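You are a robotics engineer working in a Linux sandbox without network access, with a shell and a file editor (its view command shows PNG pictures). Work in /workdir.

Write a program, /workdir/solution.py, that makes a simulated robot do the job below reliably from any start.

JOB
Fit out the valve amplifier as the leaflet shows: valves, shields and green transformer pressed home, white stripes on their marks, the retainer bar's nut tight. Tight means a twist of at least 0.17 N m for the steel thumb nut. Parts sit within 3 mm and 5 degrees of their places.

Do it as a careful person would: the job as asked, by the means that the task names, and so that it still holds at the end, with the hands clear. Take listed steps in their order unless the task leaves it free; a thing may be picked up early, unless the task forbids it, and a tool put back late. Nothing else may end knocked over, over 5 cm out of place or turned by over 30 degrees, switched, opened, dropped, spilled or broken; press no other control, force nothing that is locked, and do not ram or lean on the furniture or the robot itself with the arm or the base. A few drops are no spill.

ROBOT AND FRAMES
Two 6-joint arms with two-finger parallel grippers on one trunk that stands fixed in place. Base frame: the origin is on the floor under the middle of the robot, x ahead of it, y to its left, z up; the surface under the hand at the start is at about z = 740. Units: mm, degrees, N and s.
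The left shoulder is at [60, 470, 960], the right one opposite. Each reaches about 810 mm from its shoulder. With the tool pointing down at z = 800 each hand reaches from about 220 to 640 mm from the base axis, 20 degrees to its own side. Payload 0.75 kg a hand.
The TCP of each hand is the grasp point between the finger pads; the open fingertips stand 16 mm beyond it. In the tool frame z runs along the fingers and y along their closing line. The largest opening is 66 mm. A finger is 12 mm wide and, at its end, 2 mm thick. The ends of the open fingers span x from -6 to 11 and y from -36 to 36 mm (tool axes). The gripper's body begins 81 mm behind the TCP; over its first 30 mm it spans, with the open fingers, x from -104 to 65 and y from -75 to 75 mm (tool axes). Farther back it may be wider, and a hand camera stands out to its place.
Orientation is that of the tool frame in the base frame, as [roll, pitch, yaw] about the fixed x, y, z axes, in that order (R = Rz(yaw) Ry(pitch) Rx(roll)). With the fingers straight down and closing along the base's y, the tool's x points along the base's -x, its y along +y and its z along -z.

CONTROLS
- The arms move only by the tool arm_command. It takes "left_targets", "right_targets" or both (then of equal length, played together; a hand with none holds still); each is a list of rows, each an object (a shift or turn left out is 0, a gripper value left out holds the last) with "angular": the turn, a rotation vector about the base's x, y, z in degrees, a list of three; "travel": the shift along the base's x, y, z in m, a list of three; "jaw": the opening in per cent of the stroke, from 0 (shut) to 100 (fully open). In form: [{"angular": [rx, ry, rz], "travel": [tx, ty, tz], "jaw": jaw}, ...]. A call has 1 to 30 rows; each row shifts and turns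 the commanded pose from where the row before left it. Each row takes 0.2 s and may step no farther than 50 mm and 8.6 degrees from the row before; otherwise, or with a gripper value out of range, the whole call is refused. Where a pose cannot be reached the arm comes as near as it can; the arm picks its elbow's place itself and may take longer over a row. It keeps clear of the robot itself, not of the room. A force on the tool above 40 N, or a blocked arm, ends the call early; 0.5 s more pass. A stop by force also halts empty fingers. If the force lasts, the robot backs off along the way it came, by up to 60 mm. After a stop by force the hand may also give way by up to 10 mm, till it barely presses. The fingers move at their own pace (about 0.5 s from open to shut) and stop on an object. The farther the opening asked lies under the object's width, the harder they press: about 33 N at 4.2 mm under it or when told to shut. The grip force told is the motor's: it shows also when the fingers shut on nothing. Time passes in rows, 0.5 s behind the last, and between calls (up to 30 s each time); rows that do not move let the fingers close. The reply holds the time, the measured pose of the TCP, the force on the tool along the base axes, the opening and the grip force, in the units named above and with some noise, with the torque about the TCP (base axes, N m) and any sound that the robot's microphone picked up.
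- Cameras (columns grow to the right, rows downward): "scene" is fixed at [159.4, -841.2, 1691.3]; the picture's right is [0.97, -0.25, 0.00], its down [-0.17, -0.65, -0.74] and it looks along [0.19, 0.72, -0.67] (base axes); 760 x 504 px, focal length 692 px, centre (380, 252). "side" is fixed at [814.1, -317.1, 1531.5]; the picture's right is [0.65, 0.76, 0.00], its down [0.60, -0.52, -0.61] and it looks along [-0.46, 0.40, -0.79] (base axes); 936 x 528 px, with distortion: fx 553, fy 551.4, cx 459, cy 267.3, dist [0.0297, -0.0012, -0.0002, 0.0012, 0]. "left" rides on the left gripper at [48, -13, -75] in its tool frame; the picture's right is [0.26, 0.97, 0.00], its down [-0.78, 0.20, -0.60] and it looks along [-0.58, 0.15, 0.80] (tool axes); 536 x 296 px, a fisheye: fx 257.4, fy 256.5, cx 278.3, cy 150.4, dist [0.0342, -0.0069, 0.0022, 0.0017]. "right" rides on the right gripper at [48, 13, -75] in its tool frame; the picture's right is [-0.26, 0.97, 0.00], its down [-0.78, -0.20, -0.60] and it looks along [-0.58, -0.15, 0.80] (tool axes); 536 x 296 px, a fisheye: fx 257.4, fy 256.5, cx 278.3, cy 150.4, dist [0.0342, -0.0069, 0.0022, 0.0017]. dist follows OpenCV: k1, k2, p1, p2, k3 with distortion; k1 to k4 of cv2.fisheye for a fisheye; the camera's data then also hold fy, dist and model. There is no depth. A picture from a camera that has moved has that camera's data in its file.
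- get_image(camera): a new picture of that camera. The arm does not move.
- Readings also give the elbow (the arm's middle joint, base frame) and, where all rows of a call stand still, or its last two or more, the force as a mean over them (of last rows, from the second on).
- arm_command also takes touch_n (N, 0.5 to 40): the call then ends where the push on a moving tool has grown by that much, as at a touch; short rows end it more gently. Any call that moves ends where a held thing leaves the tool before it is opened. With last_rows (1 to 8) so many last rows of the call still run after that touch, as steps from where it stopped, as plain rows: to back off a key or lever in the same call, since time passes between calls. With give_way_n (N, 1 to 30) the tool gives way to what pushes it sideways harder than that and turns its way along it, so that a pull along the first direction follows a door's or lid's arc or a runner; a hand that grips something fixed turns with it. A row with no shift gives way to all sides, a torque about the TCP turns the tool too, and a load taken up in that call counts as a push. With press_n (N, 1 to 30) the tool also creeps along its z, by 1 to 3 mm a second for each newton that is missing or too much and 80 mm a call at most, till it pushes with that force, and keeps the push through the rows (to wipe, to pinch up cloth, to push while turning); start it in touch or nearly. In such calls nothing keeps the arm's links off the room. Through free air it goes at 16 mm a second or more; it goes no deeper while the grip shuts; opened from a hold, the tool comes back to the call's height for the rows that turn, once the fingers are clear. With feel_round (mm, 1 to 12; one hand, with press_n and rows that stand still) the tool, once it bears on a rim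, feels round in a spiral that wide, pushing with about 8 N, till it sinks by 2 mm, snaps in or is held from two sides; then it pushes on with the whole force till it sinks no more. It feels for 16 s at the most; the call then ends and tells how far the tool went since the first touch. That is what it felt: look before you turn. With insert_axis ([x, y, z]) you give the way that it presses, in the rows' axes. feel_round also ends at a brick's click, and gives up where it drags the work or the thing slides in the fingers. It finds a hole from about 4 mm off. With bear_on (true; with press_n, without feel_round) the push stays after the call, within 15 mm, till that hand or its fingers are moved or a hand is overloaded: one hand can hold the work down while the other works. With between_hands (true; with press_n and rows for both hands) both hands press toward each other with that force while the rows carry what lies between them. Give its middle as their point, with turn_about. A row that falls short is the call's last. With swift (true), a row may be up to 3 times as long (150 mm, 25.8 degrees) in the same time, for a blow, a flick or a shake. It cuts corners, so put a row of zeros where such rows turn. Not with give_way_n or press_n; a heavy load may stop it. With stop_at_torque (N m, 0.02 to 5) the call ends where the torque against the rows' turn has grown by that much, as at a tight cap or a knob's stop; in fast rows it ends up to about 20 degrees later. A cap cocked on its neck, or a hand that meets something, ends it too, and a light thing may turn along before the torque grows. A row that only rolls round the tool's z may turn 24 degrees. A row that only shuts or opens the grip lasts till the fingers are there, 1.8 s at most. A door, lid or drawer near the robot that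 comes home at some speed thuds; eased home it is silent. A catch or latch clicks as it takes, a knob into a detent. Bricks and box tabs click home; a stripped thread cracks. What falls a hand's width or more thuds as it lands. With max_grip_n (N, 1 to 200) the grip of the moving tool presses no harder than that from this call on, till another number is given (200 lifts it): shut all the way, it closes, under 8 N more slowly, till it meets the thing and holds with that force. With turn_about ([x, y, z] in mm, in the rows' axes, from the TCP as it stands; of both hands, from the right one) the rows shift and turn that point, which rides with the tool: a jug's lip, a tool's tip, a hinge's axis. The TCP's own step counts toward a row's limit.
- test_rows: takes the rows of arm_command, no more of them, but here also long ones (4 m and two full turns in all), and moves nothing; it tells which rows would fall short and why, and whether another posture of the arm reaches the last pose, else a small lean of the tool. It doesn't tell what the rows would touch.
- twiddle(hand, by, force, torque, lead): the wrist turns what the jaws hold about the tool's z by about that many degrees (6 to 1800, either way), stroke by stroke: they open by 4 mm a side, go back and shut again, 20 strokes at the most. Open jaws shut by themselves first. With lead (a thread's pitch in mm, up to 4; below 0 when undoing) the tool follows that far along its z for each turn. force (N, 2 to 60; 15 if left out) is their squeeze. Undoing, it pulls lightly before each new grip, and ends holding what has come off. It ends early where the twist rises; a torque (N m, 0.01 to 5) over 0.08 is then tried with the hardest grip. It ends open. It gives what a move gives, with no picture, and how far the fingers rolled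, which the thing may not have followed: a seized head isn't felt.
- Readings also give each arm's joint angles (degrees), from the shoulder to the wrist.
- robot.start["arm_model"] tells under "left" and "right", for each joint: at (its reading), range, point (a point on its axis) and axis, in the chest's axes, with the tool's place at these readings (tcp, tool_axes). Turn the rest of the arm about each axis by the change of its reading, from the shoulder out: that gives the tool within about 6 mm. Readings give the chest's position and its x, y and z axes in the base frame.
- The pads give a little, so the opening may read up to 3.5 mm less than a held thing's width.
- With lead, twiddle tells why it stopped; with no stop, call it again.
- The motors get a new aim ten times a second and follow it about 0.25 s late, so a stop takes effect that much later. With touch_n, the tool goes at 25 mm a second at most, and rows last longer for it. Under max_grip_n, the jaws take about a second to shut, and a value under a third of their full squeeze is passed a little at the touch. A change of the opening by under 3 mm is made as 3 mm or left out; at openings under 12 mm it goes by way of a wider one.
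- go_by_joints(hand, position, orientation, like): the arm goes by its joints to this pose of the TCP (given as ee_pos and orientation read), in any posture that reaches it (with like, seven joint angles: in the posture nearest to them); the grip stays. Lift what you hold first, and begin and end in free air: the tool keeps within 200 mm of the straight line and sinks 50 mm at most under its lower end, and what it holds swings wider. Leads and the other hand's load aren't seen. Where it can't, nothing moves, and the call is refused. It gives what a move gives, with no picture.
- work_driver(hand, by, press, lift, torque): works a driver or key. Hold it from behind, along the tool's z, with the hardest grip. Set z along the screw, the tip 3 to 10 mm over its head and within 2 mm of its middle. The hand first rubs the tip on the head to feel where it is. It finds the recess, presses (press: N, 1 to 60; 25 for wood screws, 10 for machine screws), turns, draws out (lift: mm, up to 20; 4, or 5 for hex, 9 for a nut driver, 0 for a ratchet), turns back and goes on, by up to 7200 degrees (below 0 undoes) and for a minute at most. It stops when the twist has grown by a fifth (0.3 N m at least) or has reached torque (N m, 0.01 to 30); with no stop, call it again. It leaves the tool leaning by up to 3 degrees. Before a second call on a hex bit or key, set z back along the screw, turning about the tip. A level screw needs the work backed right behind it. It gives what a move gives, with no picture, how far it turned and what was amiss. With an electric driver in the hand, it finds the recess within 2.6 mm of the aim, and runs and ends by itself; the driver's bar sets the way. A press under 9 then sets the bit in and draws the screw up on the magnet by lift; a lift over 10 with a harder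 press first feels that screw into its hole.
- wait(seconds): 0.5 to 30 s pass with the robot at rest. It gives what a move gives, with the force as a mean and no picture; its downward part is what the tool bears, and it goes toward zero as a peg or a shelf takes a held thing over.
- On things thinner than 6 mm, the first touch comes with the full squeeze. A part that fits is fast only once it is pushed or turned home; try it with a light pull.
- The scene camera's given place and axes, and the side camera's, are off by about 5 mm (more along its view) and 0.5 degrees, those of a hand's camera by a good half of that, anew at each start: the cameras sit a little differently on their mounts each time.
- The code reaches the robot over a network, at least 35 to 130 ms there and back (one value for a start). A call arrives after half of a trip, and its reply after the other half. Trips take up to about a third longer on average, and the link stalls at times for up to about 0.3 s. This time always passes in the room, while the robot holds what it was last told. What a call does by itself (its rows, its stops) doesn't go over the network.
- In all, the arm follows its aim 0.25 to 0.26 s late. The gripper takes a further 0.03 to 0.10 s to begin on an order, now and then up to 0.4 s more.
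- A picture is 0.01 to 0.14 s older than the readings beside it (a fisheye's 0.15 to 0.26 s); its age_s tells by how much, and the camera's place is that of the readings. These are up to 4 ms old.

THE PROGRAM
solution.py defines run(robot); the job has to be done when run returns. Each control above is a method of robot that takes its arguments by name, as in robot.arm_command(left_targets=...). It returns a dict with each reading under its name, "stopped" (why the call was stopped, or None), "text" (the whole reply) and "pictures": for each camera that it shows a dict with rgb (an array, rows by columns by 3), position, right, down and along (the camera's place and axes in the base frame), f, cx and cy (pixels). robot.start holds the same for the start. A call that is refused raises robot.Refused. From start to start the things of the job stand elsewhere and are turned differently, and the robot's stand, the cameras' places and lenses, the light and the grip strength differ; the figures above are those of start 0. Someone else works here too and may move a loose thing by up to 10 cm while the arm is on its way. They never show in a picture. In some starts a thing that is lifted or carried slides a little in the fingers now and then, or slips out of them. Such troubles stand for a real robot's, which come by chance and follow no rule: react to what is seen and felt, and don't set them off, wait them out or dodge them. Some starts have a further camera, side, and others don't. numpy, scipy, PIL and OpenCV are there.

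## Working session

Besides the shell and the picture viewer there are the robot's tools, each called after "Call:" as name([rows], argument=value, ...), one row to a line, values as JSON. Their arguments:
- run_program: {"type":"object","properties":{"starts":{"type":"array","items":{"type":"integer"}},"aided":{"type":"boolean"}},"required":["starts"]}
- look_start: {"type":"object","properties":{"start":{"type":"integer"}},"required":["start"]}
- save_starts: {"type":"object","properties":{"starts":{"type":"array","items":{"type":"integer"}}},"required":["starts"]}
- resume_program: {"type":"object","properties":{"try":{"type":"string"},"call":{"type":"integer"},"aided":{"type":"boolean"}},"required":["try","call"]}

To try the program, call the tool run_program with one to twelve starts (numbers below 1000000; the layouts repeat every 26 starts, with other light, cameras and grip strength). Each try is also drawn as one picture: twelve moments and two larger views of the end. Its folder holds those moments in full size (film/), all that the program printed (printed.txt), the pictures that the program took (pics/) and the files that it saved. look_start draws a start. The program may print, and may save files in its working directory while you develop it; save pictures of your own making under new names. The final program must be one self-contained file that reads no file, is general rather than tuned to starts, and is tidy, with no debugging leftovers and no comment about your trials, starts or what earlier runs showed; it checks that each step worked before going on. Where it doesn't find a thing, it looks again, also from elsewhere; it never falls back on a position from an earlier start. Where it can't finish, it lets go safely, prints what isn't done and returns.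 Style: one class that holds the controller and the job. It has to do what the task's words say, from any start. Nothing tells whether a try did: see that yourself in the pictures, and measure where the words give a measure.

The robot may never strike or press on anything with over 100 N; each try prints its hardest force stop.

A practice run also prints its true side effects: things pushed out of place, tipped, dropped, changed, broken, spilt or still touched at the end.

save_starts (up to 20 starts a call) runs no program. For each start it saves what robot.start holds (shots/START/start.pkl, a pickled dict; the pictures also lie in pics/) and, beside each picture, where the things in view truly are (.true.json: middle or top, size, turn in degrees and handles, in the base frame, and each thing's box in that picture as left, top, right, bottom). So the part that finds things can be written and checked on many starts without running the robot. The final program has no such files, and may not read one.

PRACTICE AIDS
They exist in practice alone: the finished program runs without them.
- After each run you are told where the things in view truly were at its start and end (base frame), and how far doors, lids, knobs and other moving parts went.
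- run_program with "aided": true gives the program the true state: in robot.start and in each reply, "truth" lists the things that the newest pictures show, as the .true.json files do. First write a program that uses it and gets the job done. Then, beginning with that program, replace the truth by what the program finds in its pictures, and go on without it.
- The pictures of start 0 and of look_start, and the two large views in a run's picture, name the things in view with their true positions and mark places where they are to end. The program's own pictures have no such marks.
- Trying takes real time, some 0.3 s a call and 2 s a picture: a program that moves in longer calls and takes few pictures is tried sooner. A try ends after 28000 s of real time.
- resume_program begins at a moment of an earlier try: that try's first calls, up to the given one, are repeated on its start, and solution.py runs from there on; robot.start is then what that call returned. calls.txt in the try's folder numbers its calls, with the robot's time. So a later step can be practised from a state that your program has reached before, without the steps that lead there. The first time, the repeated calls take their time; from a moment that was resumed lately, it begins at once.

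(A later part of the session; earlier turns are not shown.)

View /tmp/m.png

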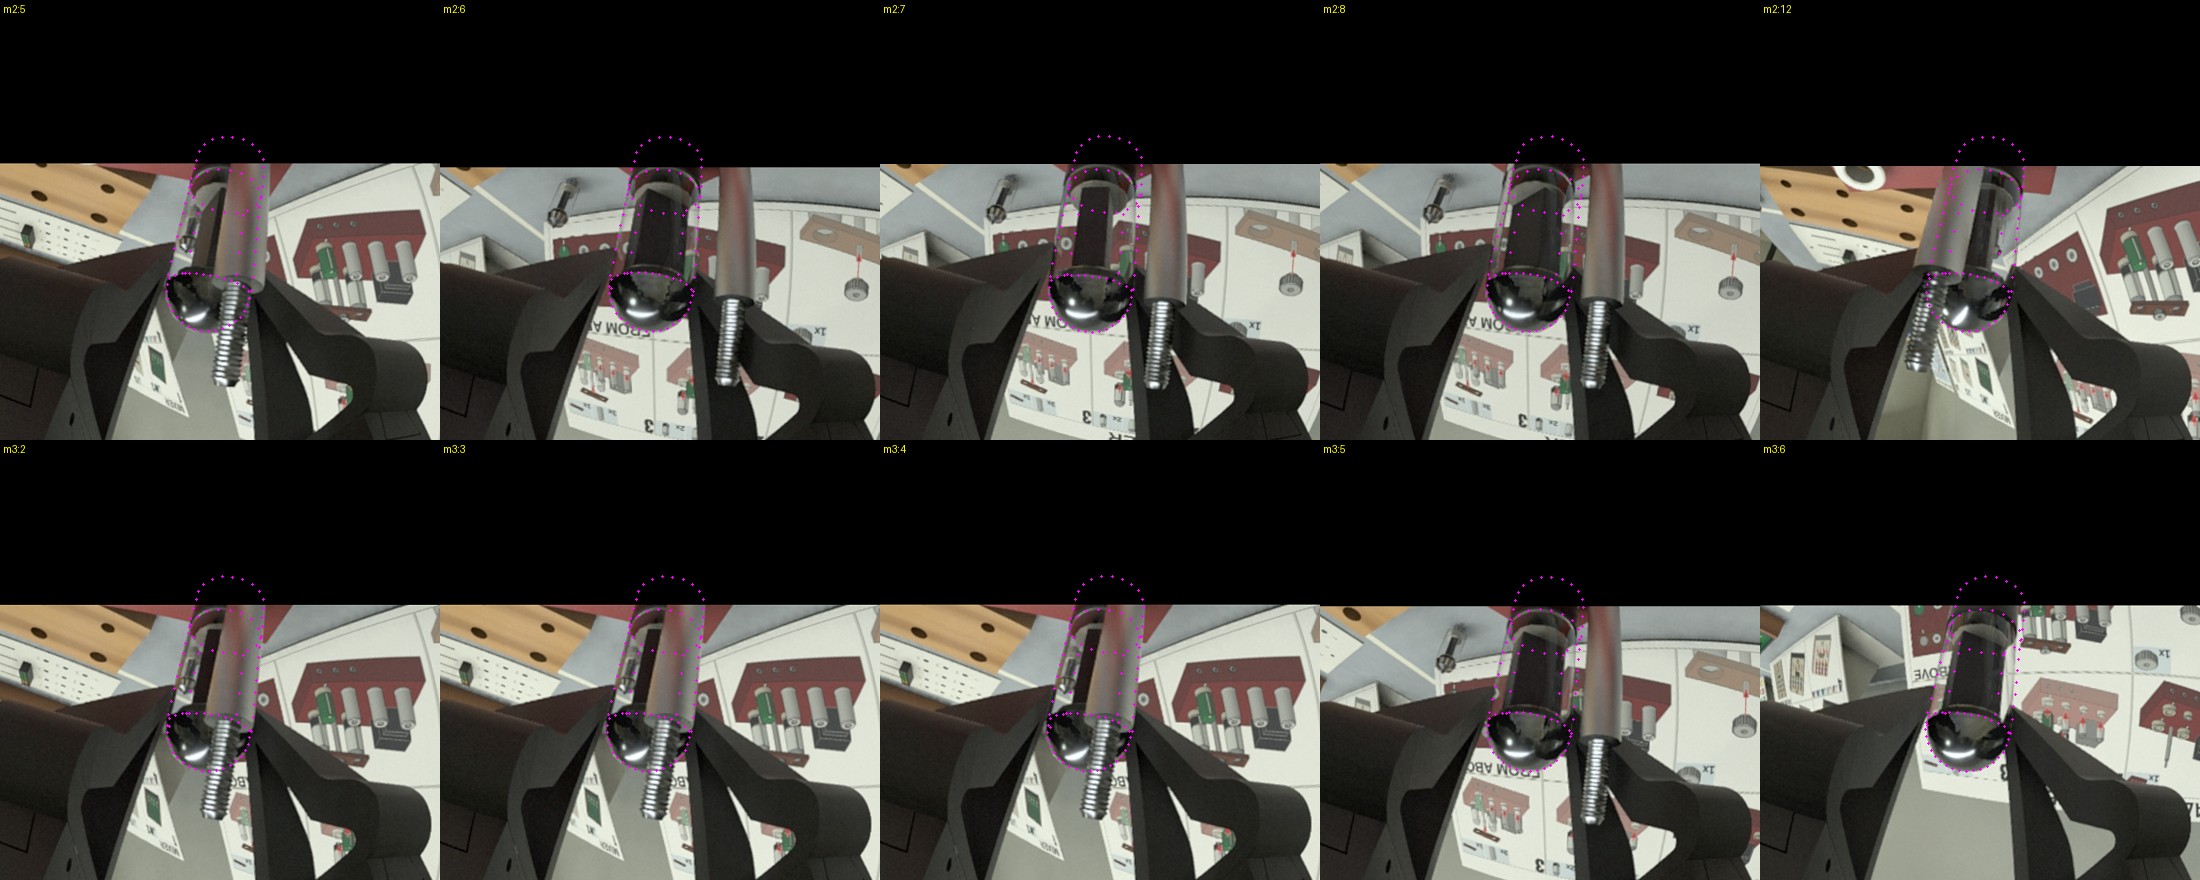

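```bash
cd /workdir; grep -v "^dump\|regrip\|swivel\|read_stripe\|confirm" runs/047_start36/printed.txt | cut -c1-180 | sed -n 2,60p; echo ======; grep -n -B14 -A8 "raised" runs/047_start35/printed.txt | grep -v "dump\|read_stripe" | cut -c1-180
```

```text
  #67 next_move(0) ==== large (74.0, 41.0): large at [673.,-252.,739.] right merit -0.9 lean 30 head 44 h 59 aside [412.,-145.,740.] t 83
  #84 inspect(1) v2 share 0.84/0.84 change [0.,-0.1,1.2,0.2,-0.] gap 31.6
  #86 inspect(1) v3 share 0.60/0.60 change [0.3,-0.8,0.6,0.1,-0.1] gap 31.6
  #91 touch_down(4) [1.9,-0.1,11.8]
  #94 advance(27) state vaam:822/-13
  #94 next_move(0) ==== large (74.0, 41.0): large at [628.,-181.,740.] right merit -2.1 lean 45 head 64 h 44 aside None t 147
  #106 settle(1) MISS [0.2,1.4,0.2]
  #109 inspect(1) v2 share 0.64/0.64 change [-0.1,-0.4,-0.,-0.5,-0.] gap 31.3
  #111 inspect(1) v3 share 0.74/0.74 change [-0.2,-0.3,0.4,0.1,-0.] gap 31.3
  #111 sight_again(0) fit 0.74 share 0.98 n 50 off [-0.1,-0.3,1.5] [0.8,0.4,0.4] | true-est (tool x,y,z) [-1.,-1.3,-1.4] tilt 12 est [6.6,9.3]
  #113 inspect(1) v4 share 0.89/0.89 change [-0.3,-0.,0.1,-0.1,-0.] gap 31.3
  #113 sight_again(0) fit 0.89 share 0.93 n 51 off [0.,-0.4,1.2] [0.9,0.4,0.6] | true-est (tool x,y,z) [-0.4,-1.5,-0.1] tilt 1 est [-1.,-0.6]
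  #119 settle(5) MISS [10.4,-1.6,23.6]
  #128 aim_over(9) [5.,-0.5,17.]
  #130 touch_down(2) [4.5,-0.7,20.4]
  #131 seek(1) True [0.5,-2.7,13.]
  #134 touch_down(3) [-0.4,-1.3,22.5]
  advance raised: the large valve did not go into its socket
large valve: the large valve did not go into its socket
  #136 inspect(1) v5 share 0.82/0.58 change [-0.4,-0.1,-0.1,-0.2,0.] gap 31.3
  #138 inspect(1) v0 share 0.84/0.84 change [-0.1,0.1,-0.3,-0.5,0.] gap 31.3
  sight_again raised: the amplifier is not where it was
  advance raised: the amplifier is not where it was
large valve: the amplifier is not where it was
  #140 inspect(1) v1 share 0.84/0.84 change [-0.1,0.,0.6,0.3,-0.] gap 31.3
  #178 look_again(38) bar[333.,-294.,750.]1.08 green[453.,-341.,753.]1.09 large[613.,-62.,860.]0.89 large[413.,-145.,740.]1.15 shield[307.,-28.,739.]1.25 shield[367.,-42.,740.]1.18
  #180 inspect(1) v16 share 0.54/0.51 change [-0.3,-0.6,0.2,-0.,-0.] gap 31.3
  #185 touch_down(4) [1.3,3.9,12.9]
  #188 advance(48) state vaam:822/-9
  #188 next_move(0) ==== large (74.0, 41.0): large at [553.,-171.,741.] right merit -2.2 lean 50 head -255 h 44 aside None t 289
  #206 inspect(1) v2 share 0.69/0.69 change [-0.,-2.,-0.4,-0.8,-0.] gap 31.3
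  #208 inspect(1) v3 share 0.72/0.72 change [-0.5,-0.4,-0.7,-0.6,-0.] gap 31.3
  #208 sight_again(0) fit 0.72 share 0.89 n 56 off [-0.6,-1.5,0.3] [0.6,0.1,0.6] | true-est (tool x,y,z) [-0.5,-1.,-0.5] tilt 12 est [8.9,7.6]
  #210 inspect(1) v4 share 0.83/0.83 change [-0.5,-0.7,-0.7,-1.,0.] gap 31.3
  #210 sight_again(0) fit 0.83 share 0.89 n 58 off [-0.2,-1.8,-0.] [0.9,0.1,1.] | true-est (tool x,y,z) [-0.9,-1.,-0.6] tilt 3 est [-2.,-1.9]
  #216 settle(5) MISS [10.7,5.7,56.2]
  #223 aim_over(7) [6.9,4.6,60.1]
  #226 touch_down(3) [-1.2,-4.,44.6]
  #233 seek(7) False [4.4,-2.7,42.7]
  advance raised: the large valve did not go into its socket
large valve: the large valve did not go into its socket
  #235 inspect(1) v5 share 0.72/0.69 change [-0.5,-0.2,-0.2,-0.9,-0.] gap 31.3
  #237 inspect(1) v0 share 0.69/0.53 change [-0.2,-0.8,-0.3,-0.9,-0.] gap 31.3
  #237 sight_again(0) fit 0.53 share 0.94 n 79 off [0.8,0.3,0.2] [0.9,0.1,1.] | true-est (tool x,y,z) [-0.3,-0.9,-1.8] tilt 12 est [1.6,12.8]
  #239 inspect(1) v1 share 0.53/0.42 change [-0.1,-0.9,-0.8,-0.8,-0.] gap 31.3
  #239 sight_again(0) fit 0.42 share 0.79 n 113 off [0.2,-0.1,0.9] [-0.1,0.3,0.1] | true-est (tool x,y,z) [-0.1,-0.7,-0.5] tilt 1 est [0.1,-0.9]
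  #243 aim_over(2) [1.8,0.4,7.5]
  #246 touch_down(3) [0.3,0.4,-2.2]
  #249 touch_down(3) [0.6,0.1,2.]
  #250 inspect(1) v2 share 0.42/0.67 change [-0.1,-0.5,-0.8,-0.6,-0.] gap 31.3
   STOPPED 261 stopped in row 5 (right hand): the force on the tool passed its limit at 40 N (the reading
  lower raised: the right arm was stopped: stopped in row 5 (right hand): the force on the tool passed its limit at 40 N (the readings are from after the stop); the commanded pose 
  advance raised: the right arm was stopped: stopped in row 5 (right hand): the force on the tool passed its limit at 40 N (the readings are from after the stop); the commanded pos
large valve: the right arm was stopped: stopped in row 5 (right hand): the force on the tool passed its limit at 40 N (the readings are from after the stop); the commanded pose is 
  #262 next_move(0) ==== large (0.0, 41.0): large at [558.,4.,794.] left merit 7.8 lean 40 head -37 h 59 aside None t 415
  #267 sight_again(0) fit 0.67 share 0.92 n 107 off [-0.,0.3,0.3] [-0.2,0.2,-0.1]
  #274 sight_again(0) fit 0.67 share 0.91 n 161 off [-0.2,0.2,0.2] [-0.2,0.2,-0.1]
  #278 inspect(1) v2 share 0.67/0.82 change [-0.2,0.2,0.1,-1.6,0.] gap 31.6
  #290 settle(2) MISS [-0.5,0.2,-1.8]
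======
82-  #251 next_move(0) ==== green (80.0, -41.0): green at [564.,9.,740.] right merit 4.7 lean 50 head 84 h 54 aside None t 387
83-  #254 confirm(0) v0 score 1.26 moved [1.1,1.,0.] z 739.9 tilt [-0.,-0.1]
84-  #261 confirm(0) v1 score 1.27 moved [-0.2,-2.,1.3] z 741.2 tilt [-0.1,-0.1]
86-  #265 inspect(1) v2 share 0.54/0.54 change [0.1,-0.3,1.,0.7,-0.] gap 32.0
87-  #267 inspect(1) v3 share 0.68/0.61 change [0.2,-0.8,1.2,0.1,-0.] gap 32.0
88-  #267 sight_again(0) fit 0.61 share 0.77 n 141 off [1.3,0.9,-1.5] [-0.2,-0.6,-0.] | true-est (tool x,y,z) [2.2,-0.6,-2.] tilt 1 est [-0.2,0.3]
89-  #269 inspect(1) v4 share 0.64/0.43 change [0.1,-1.2,0.8,0.9,-0.] gap 32.0
90-  #269 sight_again(0) fit 0.43 share 0.77 n 217 off [1.,0.5,-1.5] [-0.3,-0.5,-0.] | true-est (tool x,y,z) [1.8,-0.4,-1.6] tilt 1 est [-0.5,1.4]
91-  #275 settle(5) MISS [-0.7,-1.,-3.]
92-  #278 aim_over(3) [0.7,0.4,5.]
93-  #281 touch_down(3) [-0.2,1.9,5.9]
94-  #288 seek(7) False [1.3,3.5,2.3]
95:  advance raised: the green transformer did not go into its socket
96-green transformer: the green transformer did not go into its socket
97-  #290 inspect(1) v5 share 0.46/0.46 change [0.,-0.5,0.8,0.5,-0.] gap 32.0
99-  #292 inspect(1) v0 share 0.75/0.75 change [0.2,-0.7,1.,-0.3,-0.] gap 32.0
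100-  #292 sight_again(0) fit 0.75 share 0.78 n 137 off [1.3,0.6,-0.9] [-0.1,-0.6,0.] | true-est (tool x,y,z) [1.6,-0.8,-1.3] tilt 1 est [0.1,-0.2]
101-  #294 inspect(1) v1 share 0.43/0.54 change [0.1,-1.3,1.1,0.7,-0.] gap 32.0
102-  #294 sight_again(0) fit 0.54 share 0.79 n 225 off [1.1,0.4,-0.7] [-0.2,-0.6,0.] | true-est (tool x,y,z) [1.8,-0.3,-1.3] tilt 2 est [-0.6,1.2]
103-  #298 aim_over(2) [0.7,1.,4.8]
104-  #301 touch_down(3) [-0.9,-1.8,-3.6]
105-  #303 touch_down(2) [0.1,0.9,2.7]
106-  #304 inspect(1) v2 share 0.54/0.64 change [-0.,-0.1,0.8,0.9,-0.] gap 32.0
108-  #305 swivel(1) 36.0 turn 33.8 off [-0.3,-0.2,-0.2] Tz -0.29
109-  #315 settle(3) MISS [-0.8,-0.5,-2.8]
110-  #319 regrip(14) -56 gap 31.9
111-  #320 swivel(1) 25.4 turn 59.2 off [-0.,-1.2,-1.2] Tz -0.21
112-  #329 settle(1) MISS [-0.6,-1.5,-1.5]
113-  #331 regrip(11) -25 gap 31.9
114-  #332 inspect(1) v3 share 0.64/0.78 change [0.1,-0.4,2.2,-0.9,-0.] gap 31.9
116-  #341 touch_down(2) [0.9,0.5,4.9]
117-  #342 lower(5) False [1.3,0.3,11.2]
118:  regrip raised: the fingers met something over a green transformer
119:  advance raised: the fingers met something over a green transformer
120-green transformer: the fingers met something over a green transformer
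122-  #343 next_move(0) ==== green (80.0, -41.0): green at [398.,9.,793.] right merit 10.6 lean 15 head 56 h 42 aside None t 518
123-  #346 sight_again(0) fit 0.78 share 0.80 n 78 off [-0.4,-1.1,-1.3] [-0.2,-0.1,-0.1]
124-  #352 sight_again(0) fit 0.78 share 0.61 n 78 off [-0.2,-1.,-1.4] [0.1,-0.3,0.]
126-  #354 inspect(1) v2 share 0.78/0.52 change [0.2,-1.1,0.2,0.8,-0.1] gap 32.0
--
288-  #704 aim_over(0) [0.1,0.,4.6]
289-  #709 touch_down(5) [0.3,-1.2,-3.2]
290-  #712 touch_down(3) [0.3,-0.3,1.2]
291-  #713 swivel(1) -40.0 turn 35.1 off [0.3,-0.3,0.2] Tz 0.13
292-  #722 regrip(9) 116 gap 24.4
293-  #723 swivel(1) -120.0 turn -85.0 off [0.6,-0.1,-0.5] Tz 0.16
294-  #729 settle(1) MISS [0.5,-2.1,-2.4]
295-  #732 regrip(9) 124 gap 24.4
296-  #733 swivel(1) -124.0 turn 150.9 off [0.4,0.,-0.5] Tz 0.20
297-  #740 settle(1) MISS [-1.1,1.2,0.]
298-  #742 regrip(9) 124 gap 22.9
299-  #743 swivel(1) -124.0 turn 26.5 off [0.4,-0.5,-0.2] Tz 0.14
300-  #751 regrip(8) 124 gap 22.9
301-   STOPPED 752 stopped in row 10 (left hand): the force on the tool passed its limit at 40 N (the reading
302:  swivel raised: the left arm was stopped: stopped in row 10 (left hand): the force on the tool passed its limit at 40 N (the readings are from after the stop); the commanded p
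303:  stroke raised: the left arm was stopped: stopped in row 10 (left hand): the force on the tool passed its limit at 40 N (the readings are from after the stop); the commanded p
304:  advance raised: the left arm was stopped: stopped in row 10 (left hand): the force on the tool passed its limit at 40 N (the readings are from after the stop); the commanded 
305-thumb nut: the left arm was stopped: stopped in row 10 (left hand): the force on the tool passed its limit at 40 N (the readings are from after the stop); the commanded pose is
307-  #755 next_move(0) ==== nut (37.0, 41.0): nut at [482.,48.,896.] left merit 6.9 lean 20 head -21 h 17 aside None t 1138
308:  sight_again raised: the amplifier is not where it was
309:  advance raised: the amplifier is not where it was
310-thumb nut: the amplifier is not where it was
312-  #831 next_move(0) ==== nut (37.0, 41.0): nut at [476.,45.,896.] right merit 6.9 lean 40 head 51 h 16 aside None t 1231
313-  #834 sight_again(0) fit 0.70 share 0.87 n 48 off [1.,1.6,-2.] [0.1,0.2,-0.1]
314-  #838 sight_again(0) fit 0.62 share 0.88 n 127 off [0.5,2.1,-1.2] [0.5,0.3,-0.3]
315-  #840 swivel(1) -44.0 turn -17.6 off [0.8,-1.,0.] Tz 0.29
316-  #849 regrip(9) 88 gap 23.2
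317-  #850 swivel(1) -88.0 turn -105.8 off [-0.5,-1.1,-0.5] Tz 0.21
--
342-  #973 swivel(1) -92.0 turn -109.6 off [-0.,-1.3,-0.1] Tz 0.22
343-  #982 settle(1) MISS [0.1,-0.7,2.7]
344-  #984 regrip(11) 92 gap 23.0
345-  #985 swivel(1) -92.0 turn 157.9 off [0.4,-1.1,-0.5] Tz 0.22
346-  #997 settle(5) MISS [-1.8,0.5,-3.7]
347-  #999 regrip(14) 96 gap 23.4
348-  #1000 swivel(1) -96.0 turn 61.2 off [-0.6,-1.2,-0.9] Tz 0.25
349-  #1009 regrip(9) 96 gap 23.5
350-  #1010 swivel(1) -96.0 turn -35.1 off [0.5,-1.2,-0.8] Tz 0.21
351-  #1018 regrip(8) 96 gap 23.8
352-  #1019 swivel(1) -96.0 turn -131.9 off [1.3,-1.7,-0.7] Tz 0.27
353-  #1027 regrip(8) 100 gap 23.0
354-  #1028 swivel(1) -100.0 turn 127.7 off [0.6,-1.8,-0.5] Tz 0.25
355-  #1037 regrip(9) 100 gap 24.0
356:  swivel raised: the right arm was stopped: stopped in row 10 (right hand): the torque grew by the amount asked; the commanded pose is now the measured one
357-  #1038 stroke(1) STOP stopped in row 10 (right hand): the torque grew by the amount asked; the commanded pose is now the measured one turned -50 -100.0 turn 77.6 off [0.3,-1.4
358:  swivel raised: the right arm was stopped: stopped in row 3 (right hand): the torque grew by the amount asked; the commanded pose is now the measured one
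359-  #1039 stroke(1) STOP stopped in row 3 (right hand): the torque grew by the amount asked; the commanded pose is now the measured one turned -5 -40.0 turn 72.8 off [0.5,-1.4,-0
360-  #1042 advance(283) state vaam:822/-95 reba:888/-96 lava:840/-94 lava:840/-97 smva:824 smva:824 smva:824 grtr:823/-95 vash:823 vash:823 vash:823 stnu:899
362-END {('green', (80.0, -41.0)): 2, ('nut', (37.0, 41.0)): 2} left [] real 1851 cpu 79
```

```bash
cd /workdir; wc -l src/*; cat src/00_head.py src/05_init.py src/10_arm.py
```

```text
   149 src/00_head.py
    10 src/05_init.py
   298 src/10_arm.py
   170 src/20_see.py
   207 src/30_amp.py
   256 src/35_parts.py
   121 src/40_survey.py
    90 src/50_plan.py
   210 src/60_grasp.py
   245 src/70_handle.py
   246 src/75_fit.py
    93 src/80_job.py
     2 src/99_run.py
  2097 total
"""Fits out the valve amplifier with two soft arms and their hand cameras.

Lengths are in mm, angles in degrees.  The arms are calibrated on the amplifier
itself, and all places are kept in that calibrated frame.
"""
import re
from types import SimpleNamespace as Record

import cv2
import numpy as np
from scipy import ndimage
from scipy.spatial.transform import Rotation

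SIDES = ("left", "right")
UP = np.array([0.0, 0.0, 1.0])
TABLE = 740.0

# The arms: link lengths, joint ranges, friction band (half, degrees), stiffness (N m a degree),
# sag (degrees for each m of the hand's lever) and the middle of the pads in the tool frame.
UPPER_ARM, FOREARM, HAND, ELBOW_BEND = 305.94, 300.0, 200.0, 11.31
JOINT_LOW = np.array([-165.0, -95.0, 20.0, -160.0, 7.0, -163.0])
JOINT_HIGH = np.array([165.0, 69.3, 168.0, 160.0, 118.0, 163.0])
FRICTION = np.array([0.14, 1.07, 0.41, 0.17, 0.18, 0.17])
STIFFNESS = np.array([2.5, 2.6, 6.0, 0.6, 0.8, 0.5])
RUN_UP = np.array([0.6, 0.0, 0.0, 1.2, 1.2, 0.0])
FELT, SHOULDER_ZERO = np.array([False, True, True, False, False, False]), 0.3
SAG = np.array([0.0, 2.06, 0.57, 3.0, 2.6, 0.0])
PAD = np.array([3.0, 0.0, 6.0])
STROKE = 66.0
# The front and the top of the beam that carries the arms.
BEAM_FRONT, BEAM_TOP = 184.0, 840.0

# Outline of a fingertip as its camera sees it, in tool axes, y from the pad.
FINGER_OUTLINE = np.array([[13.7, 14.45, -12.0], [7.7, 3.45, 16.0], [7.7, 0.0, 16.0], [-1.5, 0.0, 16.0], [-14.6, 3.6, -20.0]])
# Cross sections of a finger: z, x from and to, y from and to.
FINGER_SECTIONS = np.array([[16, -2, 10, 0, 2], [0, -8, 12, 1, 8], [-20, -17, 17, 3, 18], [-45, -27, 29, 5, 25], [-66, -20, 20, 6, 25]], float)
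# The rest of the hand as boxes: x, y and z from and to.
HAND_BOXES = [(-20, 20, -76, 76, -95, -68), (-38, 20, -27, 27, -130, -95), (-112, -55, -30, 30, -130, -90), (-55, -38, -20, 20, -130, -105),
              (20, 62, -24, 24, -92, -70), (-30, 30, -30, 30, -215, -130)]

# The amplifier in its own frame: x along the rows of sockets, the marks point to -y.
DECK, DECK_HALF, RIM = 790.0, np.array([111.7, 74.5]), 802.0
SOCKETS = {"green": [(80.0, -41.0)], "large": [(74.0, 41.0), (0.0, 41.0)], "small": [(26.0, -41.0), (-26.0, -41.0), (-78.0, -41.0)]}
RINGS = {"green": (9.8, 17.5), "large": (9.8, 17.5), "small": (6.3, 11.7)}
POST, POST_SHOULDER, POST_TOP = (37.0, 41.0), 884.0, 905.0
PITCH, NUT_RUN, TIGHT = 1.0, 6.0, 0.28
MAINS, MAINS_HALF, MAINS_TOP = (-77.0, 41.0), (31.0, 28.0), 850.0

# The parts: radius, height, where the pads may take them (along the heading, above the foot),
# how far along the fingers, and the height of the foot at home.
SHAPES = {
    "small": Record(radius=10.4, height=56.0, grips=[(0, 27), (0, 35), (0, 43)], depth=6.0, home=795.5),
    "large": Record(radius=16.5, height=95.0, grips=[(0, 44), (0, 59), (0, 74)], depth=6.0, home=791.5),
    "green": Record(radius=16.5, height=61.0, grips=[(0, 30), (0, 42), (0, 54)], depth=6.0, home=791.5),
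    "shield": Record(radius=14.0, height=66.0, grips=[(0, 32), (0, 45), (0, 58)], depth=6.0, home=790.0),
    "bar": Record(radius=17.0, height=8.0, grips=[(-36, 5), (-45, 5), (36, 5)], depth=12.0, home=POST_SHOULDER),
    "nut": Record(radius=12.0, height=14.0, grips=[(0, 11.0)], depth=12.0, home=POST_SHOULDER + 8.0),
}
NAMES = {"small": "small valve", "large": "large valve", "green": "green transformer", "shield": "shield", "bar": "retainer bar", "nut": "thumb nut"}
COUNTS = {"green": 1, "large": 2, "small": 3, "shield": 3, "bar": 1, "nut": 1}
STAGES = {"green": 0, "large": 0, "small": 0, "shield": 1, "bar": 2, "nut": 3}
BAR_HALF, BAY_HALF, SMALL_MIDDLE = 56.0, 215.0, 27.0
FIELD_LOW, FIELD_STEP, FIELD_SIZE = np.array([200.0, -640.0, TABLE]), 6.0, (100, 210, 28)
LEANS, TURN_STEP, OPENING = np.arange(-145.0, 146.0, 5.0), 7.5, 11.0
TURNED = ("green", "large", "nut")


class Trouble(Exception):
    """A step did not work out; the message says which."""


def spin(axis, angle):
    """Rotation matrix about the x (0), y (1) or z (2) axis; angle may be an array."""
    angle = np.radians(angle)
    i, j = (axis + 1) % 3, (axis + 2) % 3
    matrix = np.zeros(np.shape(angle) + (3, 3))
    matrix[..., axis, axis] = 1.0
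    matrix[..., i, i] = matrix[..., j, j] = np.cos(angle)
    matrix[..., j, i] = np.sin(angle)
    matrix[..., i, j] = -np.sin(angle)
    return matrix


def twist(vector):
    return cv2.Rodrigues(np.radians(np.asarray(vector, float)))[0]


def untwist(matrix):
    return Rotation.from_matrix(matrix).as_rotvec(degrees=True)


def attitude(heading, lean):
    """Tool axes with the fingers level with each other, pointing `lean` away from straight down."""
    return spin(2, heading) @ spin(1, -np.asarray(lean, float)) @ np.diag([-1.0, 1.0, -1.0])


def wrap(angle):
    return (angle + 180.0) % 360.0 - 180.0


def unit(vectors):
    return vectors / (np.linalg.norm(vectors, axis=-1, keepdims=True) + 1e-12)


def bearing(vector):
    return np.degrees(np.arctan2(vector[..., 1], vector[..., 0]))


def compass(angle):
    angle = np.radians(angle)
    return np.stack([np.cos(angle), np.sin(angle), np.zeros_like(angle)], -1)


def rings(*circles, at=0.0):
    """Points on level circles, each given by its radius and height."""
    return np.vstack([radius * compass(np.arange(0.0, 360.0, 7.5)) + (at, 0.0, z) for radius, z in circles])


def slab(half_x, half_y, *heights):
    return np.array([(x, y, z) for x in (-half_x, half_x) for y in (-half_y, half_y) for z in heights])


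# How the things look, as convex pieces: points, the layer that is higher inside, edge points, slack in mm.
# Glass and mirrors have edges of either sign; a valve's cap comes first, as it hides what lies behind it.
LOOKS = {
    "small": [(rings((10.1, 44.0), (7.5, 50.0), (1.5, 52.8)), "edge", 32, 0.1), (rings((10.4, 7.0), (10.4, 44.0)), "edge", 40, 0.1),
              (rings((6.0, 15.0), (6.0, 39.0)), "edge", 28, 1.0), (rings((6.0, 15.0), (6.0, 39.0)), "-light", 16, 1.0),
              (rings((4.5, 51.4), (1.5, 52.8)), "-edge", 16, 3.0)],
    "large": [(rings(*((15.5 * np.cos(a), 79.0 + 15.5 * np.sin(a)) for a in np.linspace(0.0, 1.5, 9))), "edge", 32, 0.1),
              (rings((15.8, 33.0), (15.8, 79.0)), "edge", 32, 0.1), (rings((9.5, 31.0), (9.5, 79.0)), "-light", 16, 2.0),
              (rings((16.5, 11.0), (16.5, 31.0)), "-light", 24, 0.1), (rings((16.5, 11.0), (16.5, 31.0)), "edge", 24, 0.1)],
    "green": [(rings((16.5, 11.0), (16.5, 61.0)), "green", 48, 0.1)],
    "shield": [(rings((13.8, 0.0), (13.8, 64.5), (12.3, 66.0)), "any", 32, 0.2), (rings((12.3, 66.0)), "any", 16, 0.2), (rings((5.65, 66.0)), "-light", 24, 0.0)],
    "nut": [(rings((12.0, 4.0), (12.0, 14.0)), "any", 20, 0.3), (rings((11.7, 14.0)), "any", 16, 0.3), (rings((3.0, 14.0)), "-light", 16, 0.1)],
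    "bar": [(slab(BAR_HALF, 17.0, 0.0, 8.0), "warm", 48, 0.1), (rings((13.0, 8.0), at=-37.0), "any", 12, 0.1),
            (rings((13.0, 8.0), at=37.0), "any", 12, 0.1), (rings((3.3, 8.0)), "-light", 8, 0.1)],
    "rack": [(slab(105.0, 55.0, 0.0, 22.0), "warm", 64, 0.5)],
}
# The stripes on the keyed parts: radii, heights, degrees to clear ground beside them, and how squarely they must be seen.
STRIPES = {"large": [(16.7, np.linspace(14.0, 28.0, 6), 13, 0.4), (16.0, np.linspace(48.0, 72.0, 6), 11, 0.9)],
           "green": [(16.7, np.linspace(20.0, 56.0, 6), 13, 0.4), (np.linspace(9.0, 14.0, 6), 61.0, 22, 0.35)]}
# What gives a thing away: the height of a spot on its axis, a layer, its least value there, and the step of the search.
TELLTALES = {"small": (33.0, "-light", 0.17, 2.5), "large": (22.0, "-light", 0.25, 3.0), "green": (40.0, "green", 0.25, 4.0),
             "shield": (66.0, "-light", 0.3, 2.5), "nut": (14.0, "-light", 0.2, 1.5), "bar": (8.0, "warm", 0.4, 4.0), "rack": (22.0, "warm", 0.55, 8.0)}


class Fitter:
    """The controller and the job."""

    def __init__(self, robot):
        self.robot = robot
        self.arms = {side: self.make_arm(side) for side in SIDES}
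        self.body, self.outlines = self.body_cloud(), {}
        self.amp, self.sightings = None, []
        self.middle, self.front, self.back = 0.0, 240.0, 700.0
        self.parts, self.fixtures, self.field = [], [], np.full(FIELD_SIZE, 99.0, np.float32)
        self.lost, self.rounds, self.pops, self.failures = [], 0, [], {}
        self.take_readings(robot.start)

    # ---------------------------------------------------------------- kinematics

    def make_arm(self, side):
        sign = -1.0 if side == "left" else 1.0
        return Record(side=side, sign=sign, shoulder=np.array([60.0, -470.0 * sign, 960.0]), error=np.zeros(15), mount=None, tips=[],
                      joints=None, aim=None, slid=np.zeros(6), gap=STROKE, holds=None, view=None, amp=None, grey=np.full(3, 140.0, np.float32))

    @staticmethod
    def forward(arm, joints):
        """Tool place and axes, and a point and the axis of each joint."""
        axes, place, points, directions = np.eye(3), arm.shoulder, [], []
        links = ((0, 0, 0), (60.0, 0, 300.0), (0, 0, FOREARM), (0, 0, 0), (0, 0, 0), (0, 0, HAND))
        for angle, axis, link in zip(joints, (2, 1, 1, 2, 1, 2), links):
            sign = arm.sign if axis == 2 else 1.0
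            points.append(place)
            directions.append(sign * axes[:, axis])
            axes = axes @ spin(axis, sign * angle)
            place = place + axes @ link
        return place, axes, np.array(points), np.array(directions)

    @staticmethod
    def inverse(arm, place, axes, near=None):
        """Joint angles for one tool pose or many, with the wrist turned as `near` has it, and the stretch."""
        wrist = place - axes[..., 2] * HAND - arm.shoulder
        stretch = np.linalg.norm(wrist, axis=-1)
        span = np.minimum(stretch, UPPER_ARM + FOREARM - 0.01)
        lift = np.degrees(np.arccos((UPPER_ARM ** 2 + span ** 2 - FOREARM ** 2) / (2 * UPPER_ARM * span)))
        bend = np.degrees(np.arccos((span ** 2 - UPPER_ARM ** 2 - FOREARM ** 2) / (2 * UPPER_ARM * FOREARM)))
        shoulder = np.degrees(np.arccos(wrist[..., 2] / stretch)) - lift - ELBOW_BEND
        elbow = bend + ELBOW_BEND
        rest = np.swapaxes(spin(2, bearing(wrist)) @ spin(1, shoulder + elbow), -1, -2) @ axes
        roll = arm.sign * bearing(rest[..., 2])
        pitch = np.degrees(np.arccos(np.clip(rest[..., 2, 2], -1, 1)))
        turn = arm.sign * np.degrees(np.arctan2(rest[..., 2, 1], -rest[..., 2, 0]))
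        flip = np.abs(wrap(roll - (0.0 if near is None else near[3]))) > (135.0 if near is None else 90.0)
        joints = [arm.sign * bearing(wrist), shoulder, elbow, wrap(roll + 180 * flip), np.where(flip, -pitch, pitch), wrap(turn + 180 * flip)]
        return np.stack(joints, -1), stretch

    def levers(self, arm, joints):
        """How far the weight of the hand bears on the shoulder, elbow and wrist, in m beyond the usual."""
        place, _, points, directions = self.forward(arm, joints)
        lever = -np.cross(directions, place - points)[:, 2] / 1000.0
        return lever[[1, 2, 4]] - (0.55, 0.35, 0.08)

    def offsets(self, arm, joints):
        """What the joints truly stand at, less what they read."""
        offsets = arm.error[:6].copy()
        offsets[[1, 2, 4]] += arm.error[6:9] * self.levers(arm, joints)
        return offsets

    def tool_pose(self, arm, joints=None):
        joints = arm.joints if joints is None else joints
        return self.forward(arm, joints + self.offsets(arm, joints))[:2]

    def joints_for(self, arm, place, axes, near=None):
        joints = self.inverse(arm, place, axes, near)[0]
        return joints - self.offsets(arm, joints - arm.error[:6])

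    # ---------------------------------------------------------------- motion

    def take_readings(self, reply):
        for arm in self.arms.values():
            read = np.delete(np.array(reply[arm.side + "_joint angles"], float), 2)
            axes = Rotation.from_euler("xyz", reply[arm.side + "_orientation"], degrees=True).as_matrix()
            fine = self.inverse(arm, np.array(reply[arm.side + "_ee_pos"], float), axes, read)[0]
            arm.joints = fine if np.abs(fine - read).max() < 2.0 else read
            arm.gap = reply[arm.side + "_gripper_width"]
            arm.aim = arm.joints if arm.aim is None else arm.aim
        self.reply = reply

    def commanded(self, arm, aim):
        """The pose to ask for, so that the joints aim at these angles in spite of their sag."""
        place, axes, points, directions = self.forward(arm, aim)
        sag = -SAG * np.cross(directions, place - 80.0 * axes[:, 2] - points)[:, 2] / 1000.0
        sag[1] -= 1.78 * np.cross(directions[1], points[2] - points[1])[2] / 1000.0
        return self.forward(arm, aim - sag)[:2]

    def send(self, arm, aims, jaw=None, rest=0, **options):
        """Carries the motors' aim through these joint angles; tells why the arm stopped early, if so."""
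        rows, aim = [], arm.aim
        before = self.commanded(arm, aim)
        for aim in aims:
            after = self.commanded(arm, aim)
            shift, turn = after[0] - before[0], untwist(after[1] @ before[1].T)
            parts = int(max(np.linalg.norm(shift) / 49.0, np.linalg.norm(turn) / 8.5)) + 1
            rows += [{"travel": (shift / parts / 1000.0).tolist(), "angular": (turn / parts).tolist()} for _ in range(parts)]
            before, arm.slid = after, np.zeros(6)
        rows += [{"travel": [0.0, 0.0, 0.0]} for _ in range(rest)]
        if jaw is not None:
            rows[0]["jaw"] = float(np.clip(100.0 * jaw / STROKE, 0.0, 100.0))
        for first in range(0, len(rows), 30):
            self.take_readings(self.robot.arm_command(**{arm.side + "_targets": rows[first:first + 30]}, **options))
            self.listen(arm)
            short = max(map(float, re.findall(r"short by ([\d.]+) mm", self.reply["text"])), default=0.0)
            if self.reply["stopped"] or short > 4.0:
                arm.aim = arm.joints
                return self.reply["stopped"] or "out of reach"
        arm.aim = aim
        return None

    def listen(self, arm):
        """Keeps account by ear: a pop casts doubt on the fitted parts near the hand; a snap takes that back, or else tells that the held part is home."""
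        for sound in re.findall("snap|pop", " ".join(re.findall("heard.*", self.reply["text"]))):
            if sound == "pop":
                place, axes = self.tool_pose(arm)
                hand = place + np.vstack([self.finger_cloud(arm.gap), self.body, *([arm.holds.cloud] if arm.holds else [])]) @ axes.T
                fitted = [part for part in self.parts if (part.home or part.others is not None) and STAGES[part.kind] < 2 and not self.cover_of(part)]
                near = self.by_distance(hand, fitted, 14.0)
                self.pops.append([(part, part.home, part.others) for part in near[:1]])
                self.suspect(near)
            elif self.pops:
                for part, home, others in self.pops.pop():
                    part.home, part.others = home, others
            elif arm.holds and arm.holds.seat:
                arm.holds.home, arm.holds.others = arm.holds.seat, None

    def by_distance(self, points, parts, most):
        """The parts that come this close to some points, the nearest first."""
        gaps = [self.distance(points, [part.solid]).min() for part in parts]
        return [parts[index] for index in np.argsort(gaps) if gaps[index] < most]

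    @staticmethod
    def suspect(parts):
        """Has the first of these parts pressed again; the others follow if it turns out to be still in."""
        if parts:
            parts[0].home, parts[0].others = None, parts[1:]

    def cover_of(self, part):
        """The shield that is fast over a small valve, if any."""
        shields = (other for other in self.parts if other.kind == "shield" and (other.home or other.others is not None))
        return next((shield for shield in shields if part.kind == "small" and shield.seat == part.seat), None)

    def follow(self, arm, path, **options):
        """Moves through these joint angles in free air, leading each joint by its friction."""
        self.feel_trail(arm)
        start = last = arm.joints
        lead = np.where((arm.slid != 0) & ~FELT, arm.slid, np.clip(arm.aim - start, -FRICTION, FRICTION))
        arm.aim, aims = np.where(FELT, arm.aim, start + lead), []
        for joints in path:
            moves = np.abs(joints - last) > (0.02, 0.06, 0.06, 0.06, 0.06, 0.1)
            lead = np.where(moves, np.sign(joints - last) * FRICTION, lead)
            last = np.where(moves, joints, last)
            aims.append(last + lead)
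        stopped = self.send(arm, aims, **options)
        if stopped:
            raise Trouble(f"the {arm.side} arm was stopped: {stopped}")
        arm.slid = lead * ((np.abs(arm.joints - start) > 0.3) & (np.sign(arm.joints - start) == np.sign(lead)))

    def straight(self, arm, place, axes, step=20.0, start=None):
        """Joint angles along a straight line of the tool."""
        joints = arm.joints if start is None else start
        here, now = self.tool_pose(arm, joints)
        turn = untwist(axes @ now.T)
        count = int(max(np.linalg.norm(place - here) / step, np.linalg.norm(turn) / 6.0)) + 1
        path = []
        for share in np.arange(1, count + 1) / count:
            joints = self.joints_for(arm, here + share * (place - here), twist(share * turn) @ now, joints)
            path.append(joints)
        return path

    def swing(self, arm, goal, start=None):
        """Joint angles from here to a goal, all joints together, easing in and out."""
        start = arm.joints if start is None else start
        way = np.linalg.norm(self.forward(arm, goal)[0] - self.forward(arm, start)[0])
        count = int(max(way / 35.0, np.max(np.abs(goal - start) / (5, 5, 7, 10, 7, 9)))) + 2
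        shares = np.arange(1, count + 1) / count
        return [start + (goal - start) * share for share in shares - 0.06 * np.sin(2 * np.pi * shares)]

    def move(self, arm, place, axes, step=20.0, **options):
        self.follow(arm, self.straight(arm, place, axes, step), **options)

    def spot(self, arm, point=PAD):
        """Where a point of the tool frame is now."""
        place, axes = self.tool_pose(arm)
        return place + axes @ point

    def slopes(self, arm, spot):
        """How far a spot that rides with the hand goes for a degree of each joint."""
        _, _, points, directions = self.forward(arm, arm.joints + self.offsets(arm, arm.joints))
        return np.radians(np.cross(directions, spot - points).T)

    def fine_change(self, arm, spot, shift):
        """Joint changes that shift a spot a little, with the sticky elbow held still."""
        slopes = self.slopes(arm, spot) * (1, 1, 0, 1, 1, 0)
        return np.linalg.solve(slopes.T @ slopes + np.diag([0.05, 0.05, 1, 0.2, 0.05, 1]), slopes.T @ shift)

    def settle(self, arm, point, goal, within=1.2, height=1.8):
        """Brings a point of the tool frame to rest near a goal in free air."""
        for attempt in range(5):
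            place, axes = self.tool_pose(arm)
            miss = goal - place - axes @ point
            if np.hypot(*miss[:2]) < within + 0.2 * attempt and abs(miss[2]) < height + 0.2 * attempt:
                return
            if np.linalg.norm(miss) > 5.0:
                self.move(arm, place + miss, axes, 8.0, rest=2)
            else:
                self.follow(arm, [arm.joints + self.fine_change(arm, goal, miss * (0.8, 0.8, abs(miss[2]) > 0.7 * height))], rest=1)

    def aim_over(self, arm, point, goal):
        """Brings a point to where the shoulder alone leads it down to a goal; as the joints stick, each try takes a run-up."""
        aim = np.where(RUN_UP > 0, arm.joints + FRICTION, arm.aim)
        for attempt in range(9):
            here = self.spot(arm, point)
            slopes = self.slopes(arm, here)
            level = np.eye(3) - np.outer(slopes[:, 1], UP) / slopes[2, 1]
            miss, slopes = level @ (goal - here), level @ slopes * (RUN_UP > 0)
            if np.linalg.norm(miss) < 0.6 + 0.07 * attempt:
                return
            change = np.linalg.solve(slopes.T @ slopes + np.diag([0.5, 1, 1, 0.2, 0.1, 1]), slopes.T @ miss)
            aim = aim + change * (0.5 if attempt else 0.8)
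            self.send(arm, [aim - RUN_UP * share for share in (1.0, 0.5, 0.0)], rest=1)

    def set_jaw(self, arm, gap, rest=3):
        self.send(arm, [], jaw=gap, rest=rest)

    # ---------------------------------------------------------------- touch

    def strain(self, arm, spot, force):
        """How far the joints give when the arm pushes down on a spot with this force."""
        return np.degrees(self.slopes(arm, spot)).T @ (-UP * force) / 1000.0 / STIFFNESS

    def bearing_on(self, arm, spot, joints, force):
        """The aim at which the arm, held at these angles, pushes down on a spot with this force."""
        return joints + self.strain(arm, spot, force) + FRICTION * (0, 1, 0, 0, 0, 0)

    def relax(self, arm, push=0.0):
        """Takes the strain off the arm, but for this share of the shoulder's friction, downward."""
        self.feel_trail(arm)
        aim = arm.joints + push * FRICTION * np.eye(6)[1]
        if np.abs(aim - arm.aim).max() > 0.1:
            self.send(arm, [aim], rest=1)

    def lower(self, arm, point, goal, axes):
        """Lets a point of the hand down to just over a goal in stages; tells whether nothing held it up."""
        while self.spot(arm, point)[2] > goal[2] + 5.0:
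            stage = np.append(goal[:2], max(self.spot(arm, point)[2] - 15.0, goal[2] + 2.5))
            self.move(arm, stage - axes @ point, axes, 6.0, rest=2)
            if self.spot(arm, point)[2] > stage[2] + 5.0 and self.touch_down(arm, point, stage + 3.0 * UP) > 2.0:
                self.relax(arm)
                return False
        return True

    def feel_trail(self, arm):
        """Blends what their torques tell of the shoulder's and the elbow's aim into what is believed of it."""
        place, axes, points, directions = self.forward(arm, arm.joints)
        force = np.array(self.reply.get(arm.side + "_mean force") or self.reply[arm.side + "_force"], float)
        torques = self.reply[arm.side + "_torque"] + np.cross(place - HAND * axes[:, 2] - points, force) / 1000.0
        news = arm.joints - np.sum(torques * directions, axis=1) / STIFFNESS - arm.aim
        bend = news[2] - 0.7 * np.clip(news[2], -0.4, 0.4)
        lift = news[1] + SHOULDER_ZERO + 0.5 * bend
        arm.aim = arm.aim + (0.0, 0.45 * np.clip(lift, -0.5, 0.5) + lift - np.clip(lift, -0.9, 0.9) - 0.5 * bend, bend, 0.0, 0.0, 0.0)

    def touch_down(self, arm, point, goal, steer=True):
        """Lets a point of the hand sink toward a goal with a light push at most; gives the height that is left."""
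        step, sinking = 5.0, 2.0
        for _ in range(12):
            here = self.spot(arm, point)
            if here[2] < goal[2] + 0.5:
                break
            self.feel_trail(arm)
            change = np.eye(6)[1] * (step - sinking * steer) / -self.slopes(arm, here)[2, 1]
            change += steer * self.fine_change(arm, here, np.append(np.clip(goal - here, -1.5, 1.5)[:2], -sinking))
            self.send(arm, [np.where(np.abs(change) > 0.02, arm.joints + change + np.sign(change) * FRICTION, arm.aim)], rest=2)
            sunk = here[2] - self.spot(arm, point)[2]
            if sunk < 0.8 and step > 5.0:
                break
            step, sinking = (5.0, min(0.7 * sunk, 4.0)) if sunk > 0.8 else (9.0, 0.5)
        return self.spot(arm, point)[2] - goal[2]

    def seek(self, arm, point, goal, widest):
        """Slides a lightly pressed point round a goal in a widening spiral; tells whether it dropped."""
        here = self.spot(arm, point)
        base, bias = arm.joints + self.fine_change(arm, here, (goal - here) * (1, 1, 0) - 2.0 * UP), np.zeros(3)
        for first in range(1, int(10 * widest) - 8, 4):
            steps = np.arange(first, first + 4.0)
            spots = (0.8 + 0.1 * steps)[:, None] * compass(30.0 * steps)
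            changes = [self.fine_change(arm, here, spot + bias) for spot in spots]
            self.send(arm, [self.bearing_on(arm, here, base + change + 0.8 * np.sign(change) * FRICTION * (1, 0, 0, 1, 1, 0), 2.0) for change in changes])
            if self.spot(arm, point)[2] < here[2] - 2.0:
                return True
            bias = np.clip(bias + 0.4 * (goal + spots[-1] - self.spot(arm, point)) * (1, 1, 0), -3.0, 3.0)
        return False

    def land(self, arm, point, mouth, depth, widest=3.5):
        """Sets a point of the held part down at a mouth and feels for it; gives how far the point has sunk in."""
        self.aim_over(arm, point, mouth)
        self.touch_down(arm, point, mouth - 3.5 * UP, False)
        if self.spot(arm, point)[2] < mouth[2] - 3.0 or self.seek(arm, point, mouth, widest):
            self.touch_down(arm, point, np.append(self.spot(arm, point)[:2], mouth[2] - depth))
        return mouth[2] - self.spot(arm, point)[2]

    def press(self, arm, home):
        """Pushes the held part straight down ever harder, till it is heard to be home or no more is allowed."""
        base, part = arm.joints, arm.holds
        for force in (6.0, 10.0, 13.0, 16.0, 19.0, 22.0, 25.0, 28.0):
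            miss = self.spot(arm, part.inside[0]) - home
            if part.home or miss[2] < -7.0 or np.hypot(*miss[:2]) > 7.0 or self.send(arm, [self.bearing_on(arm, home, base, force)], rest=2):
                break
```

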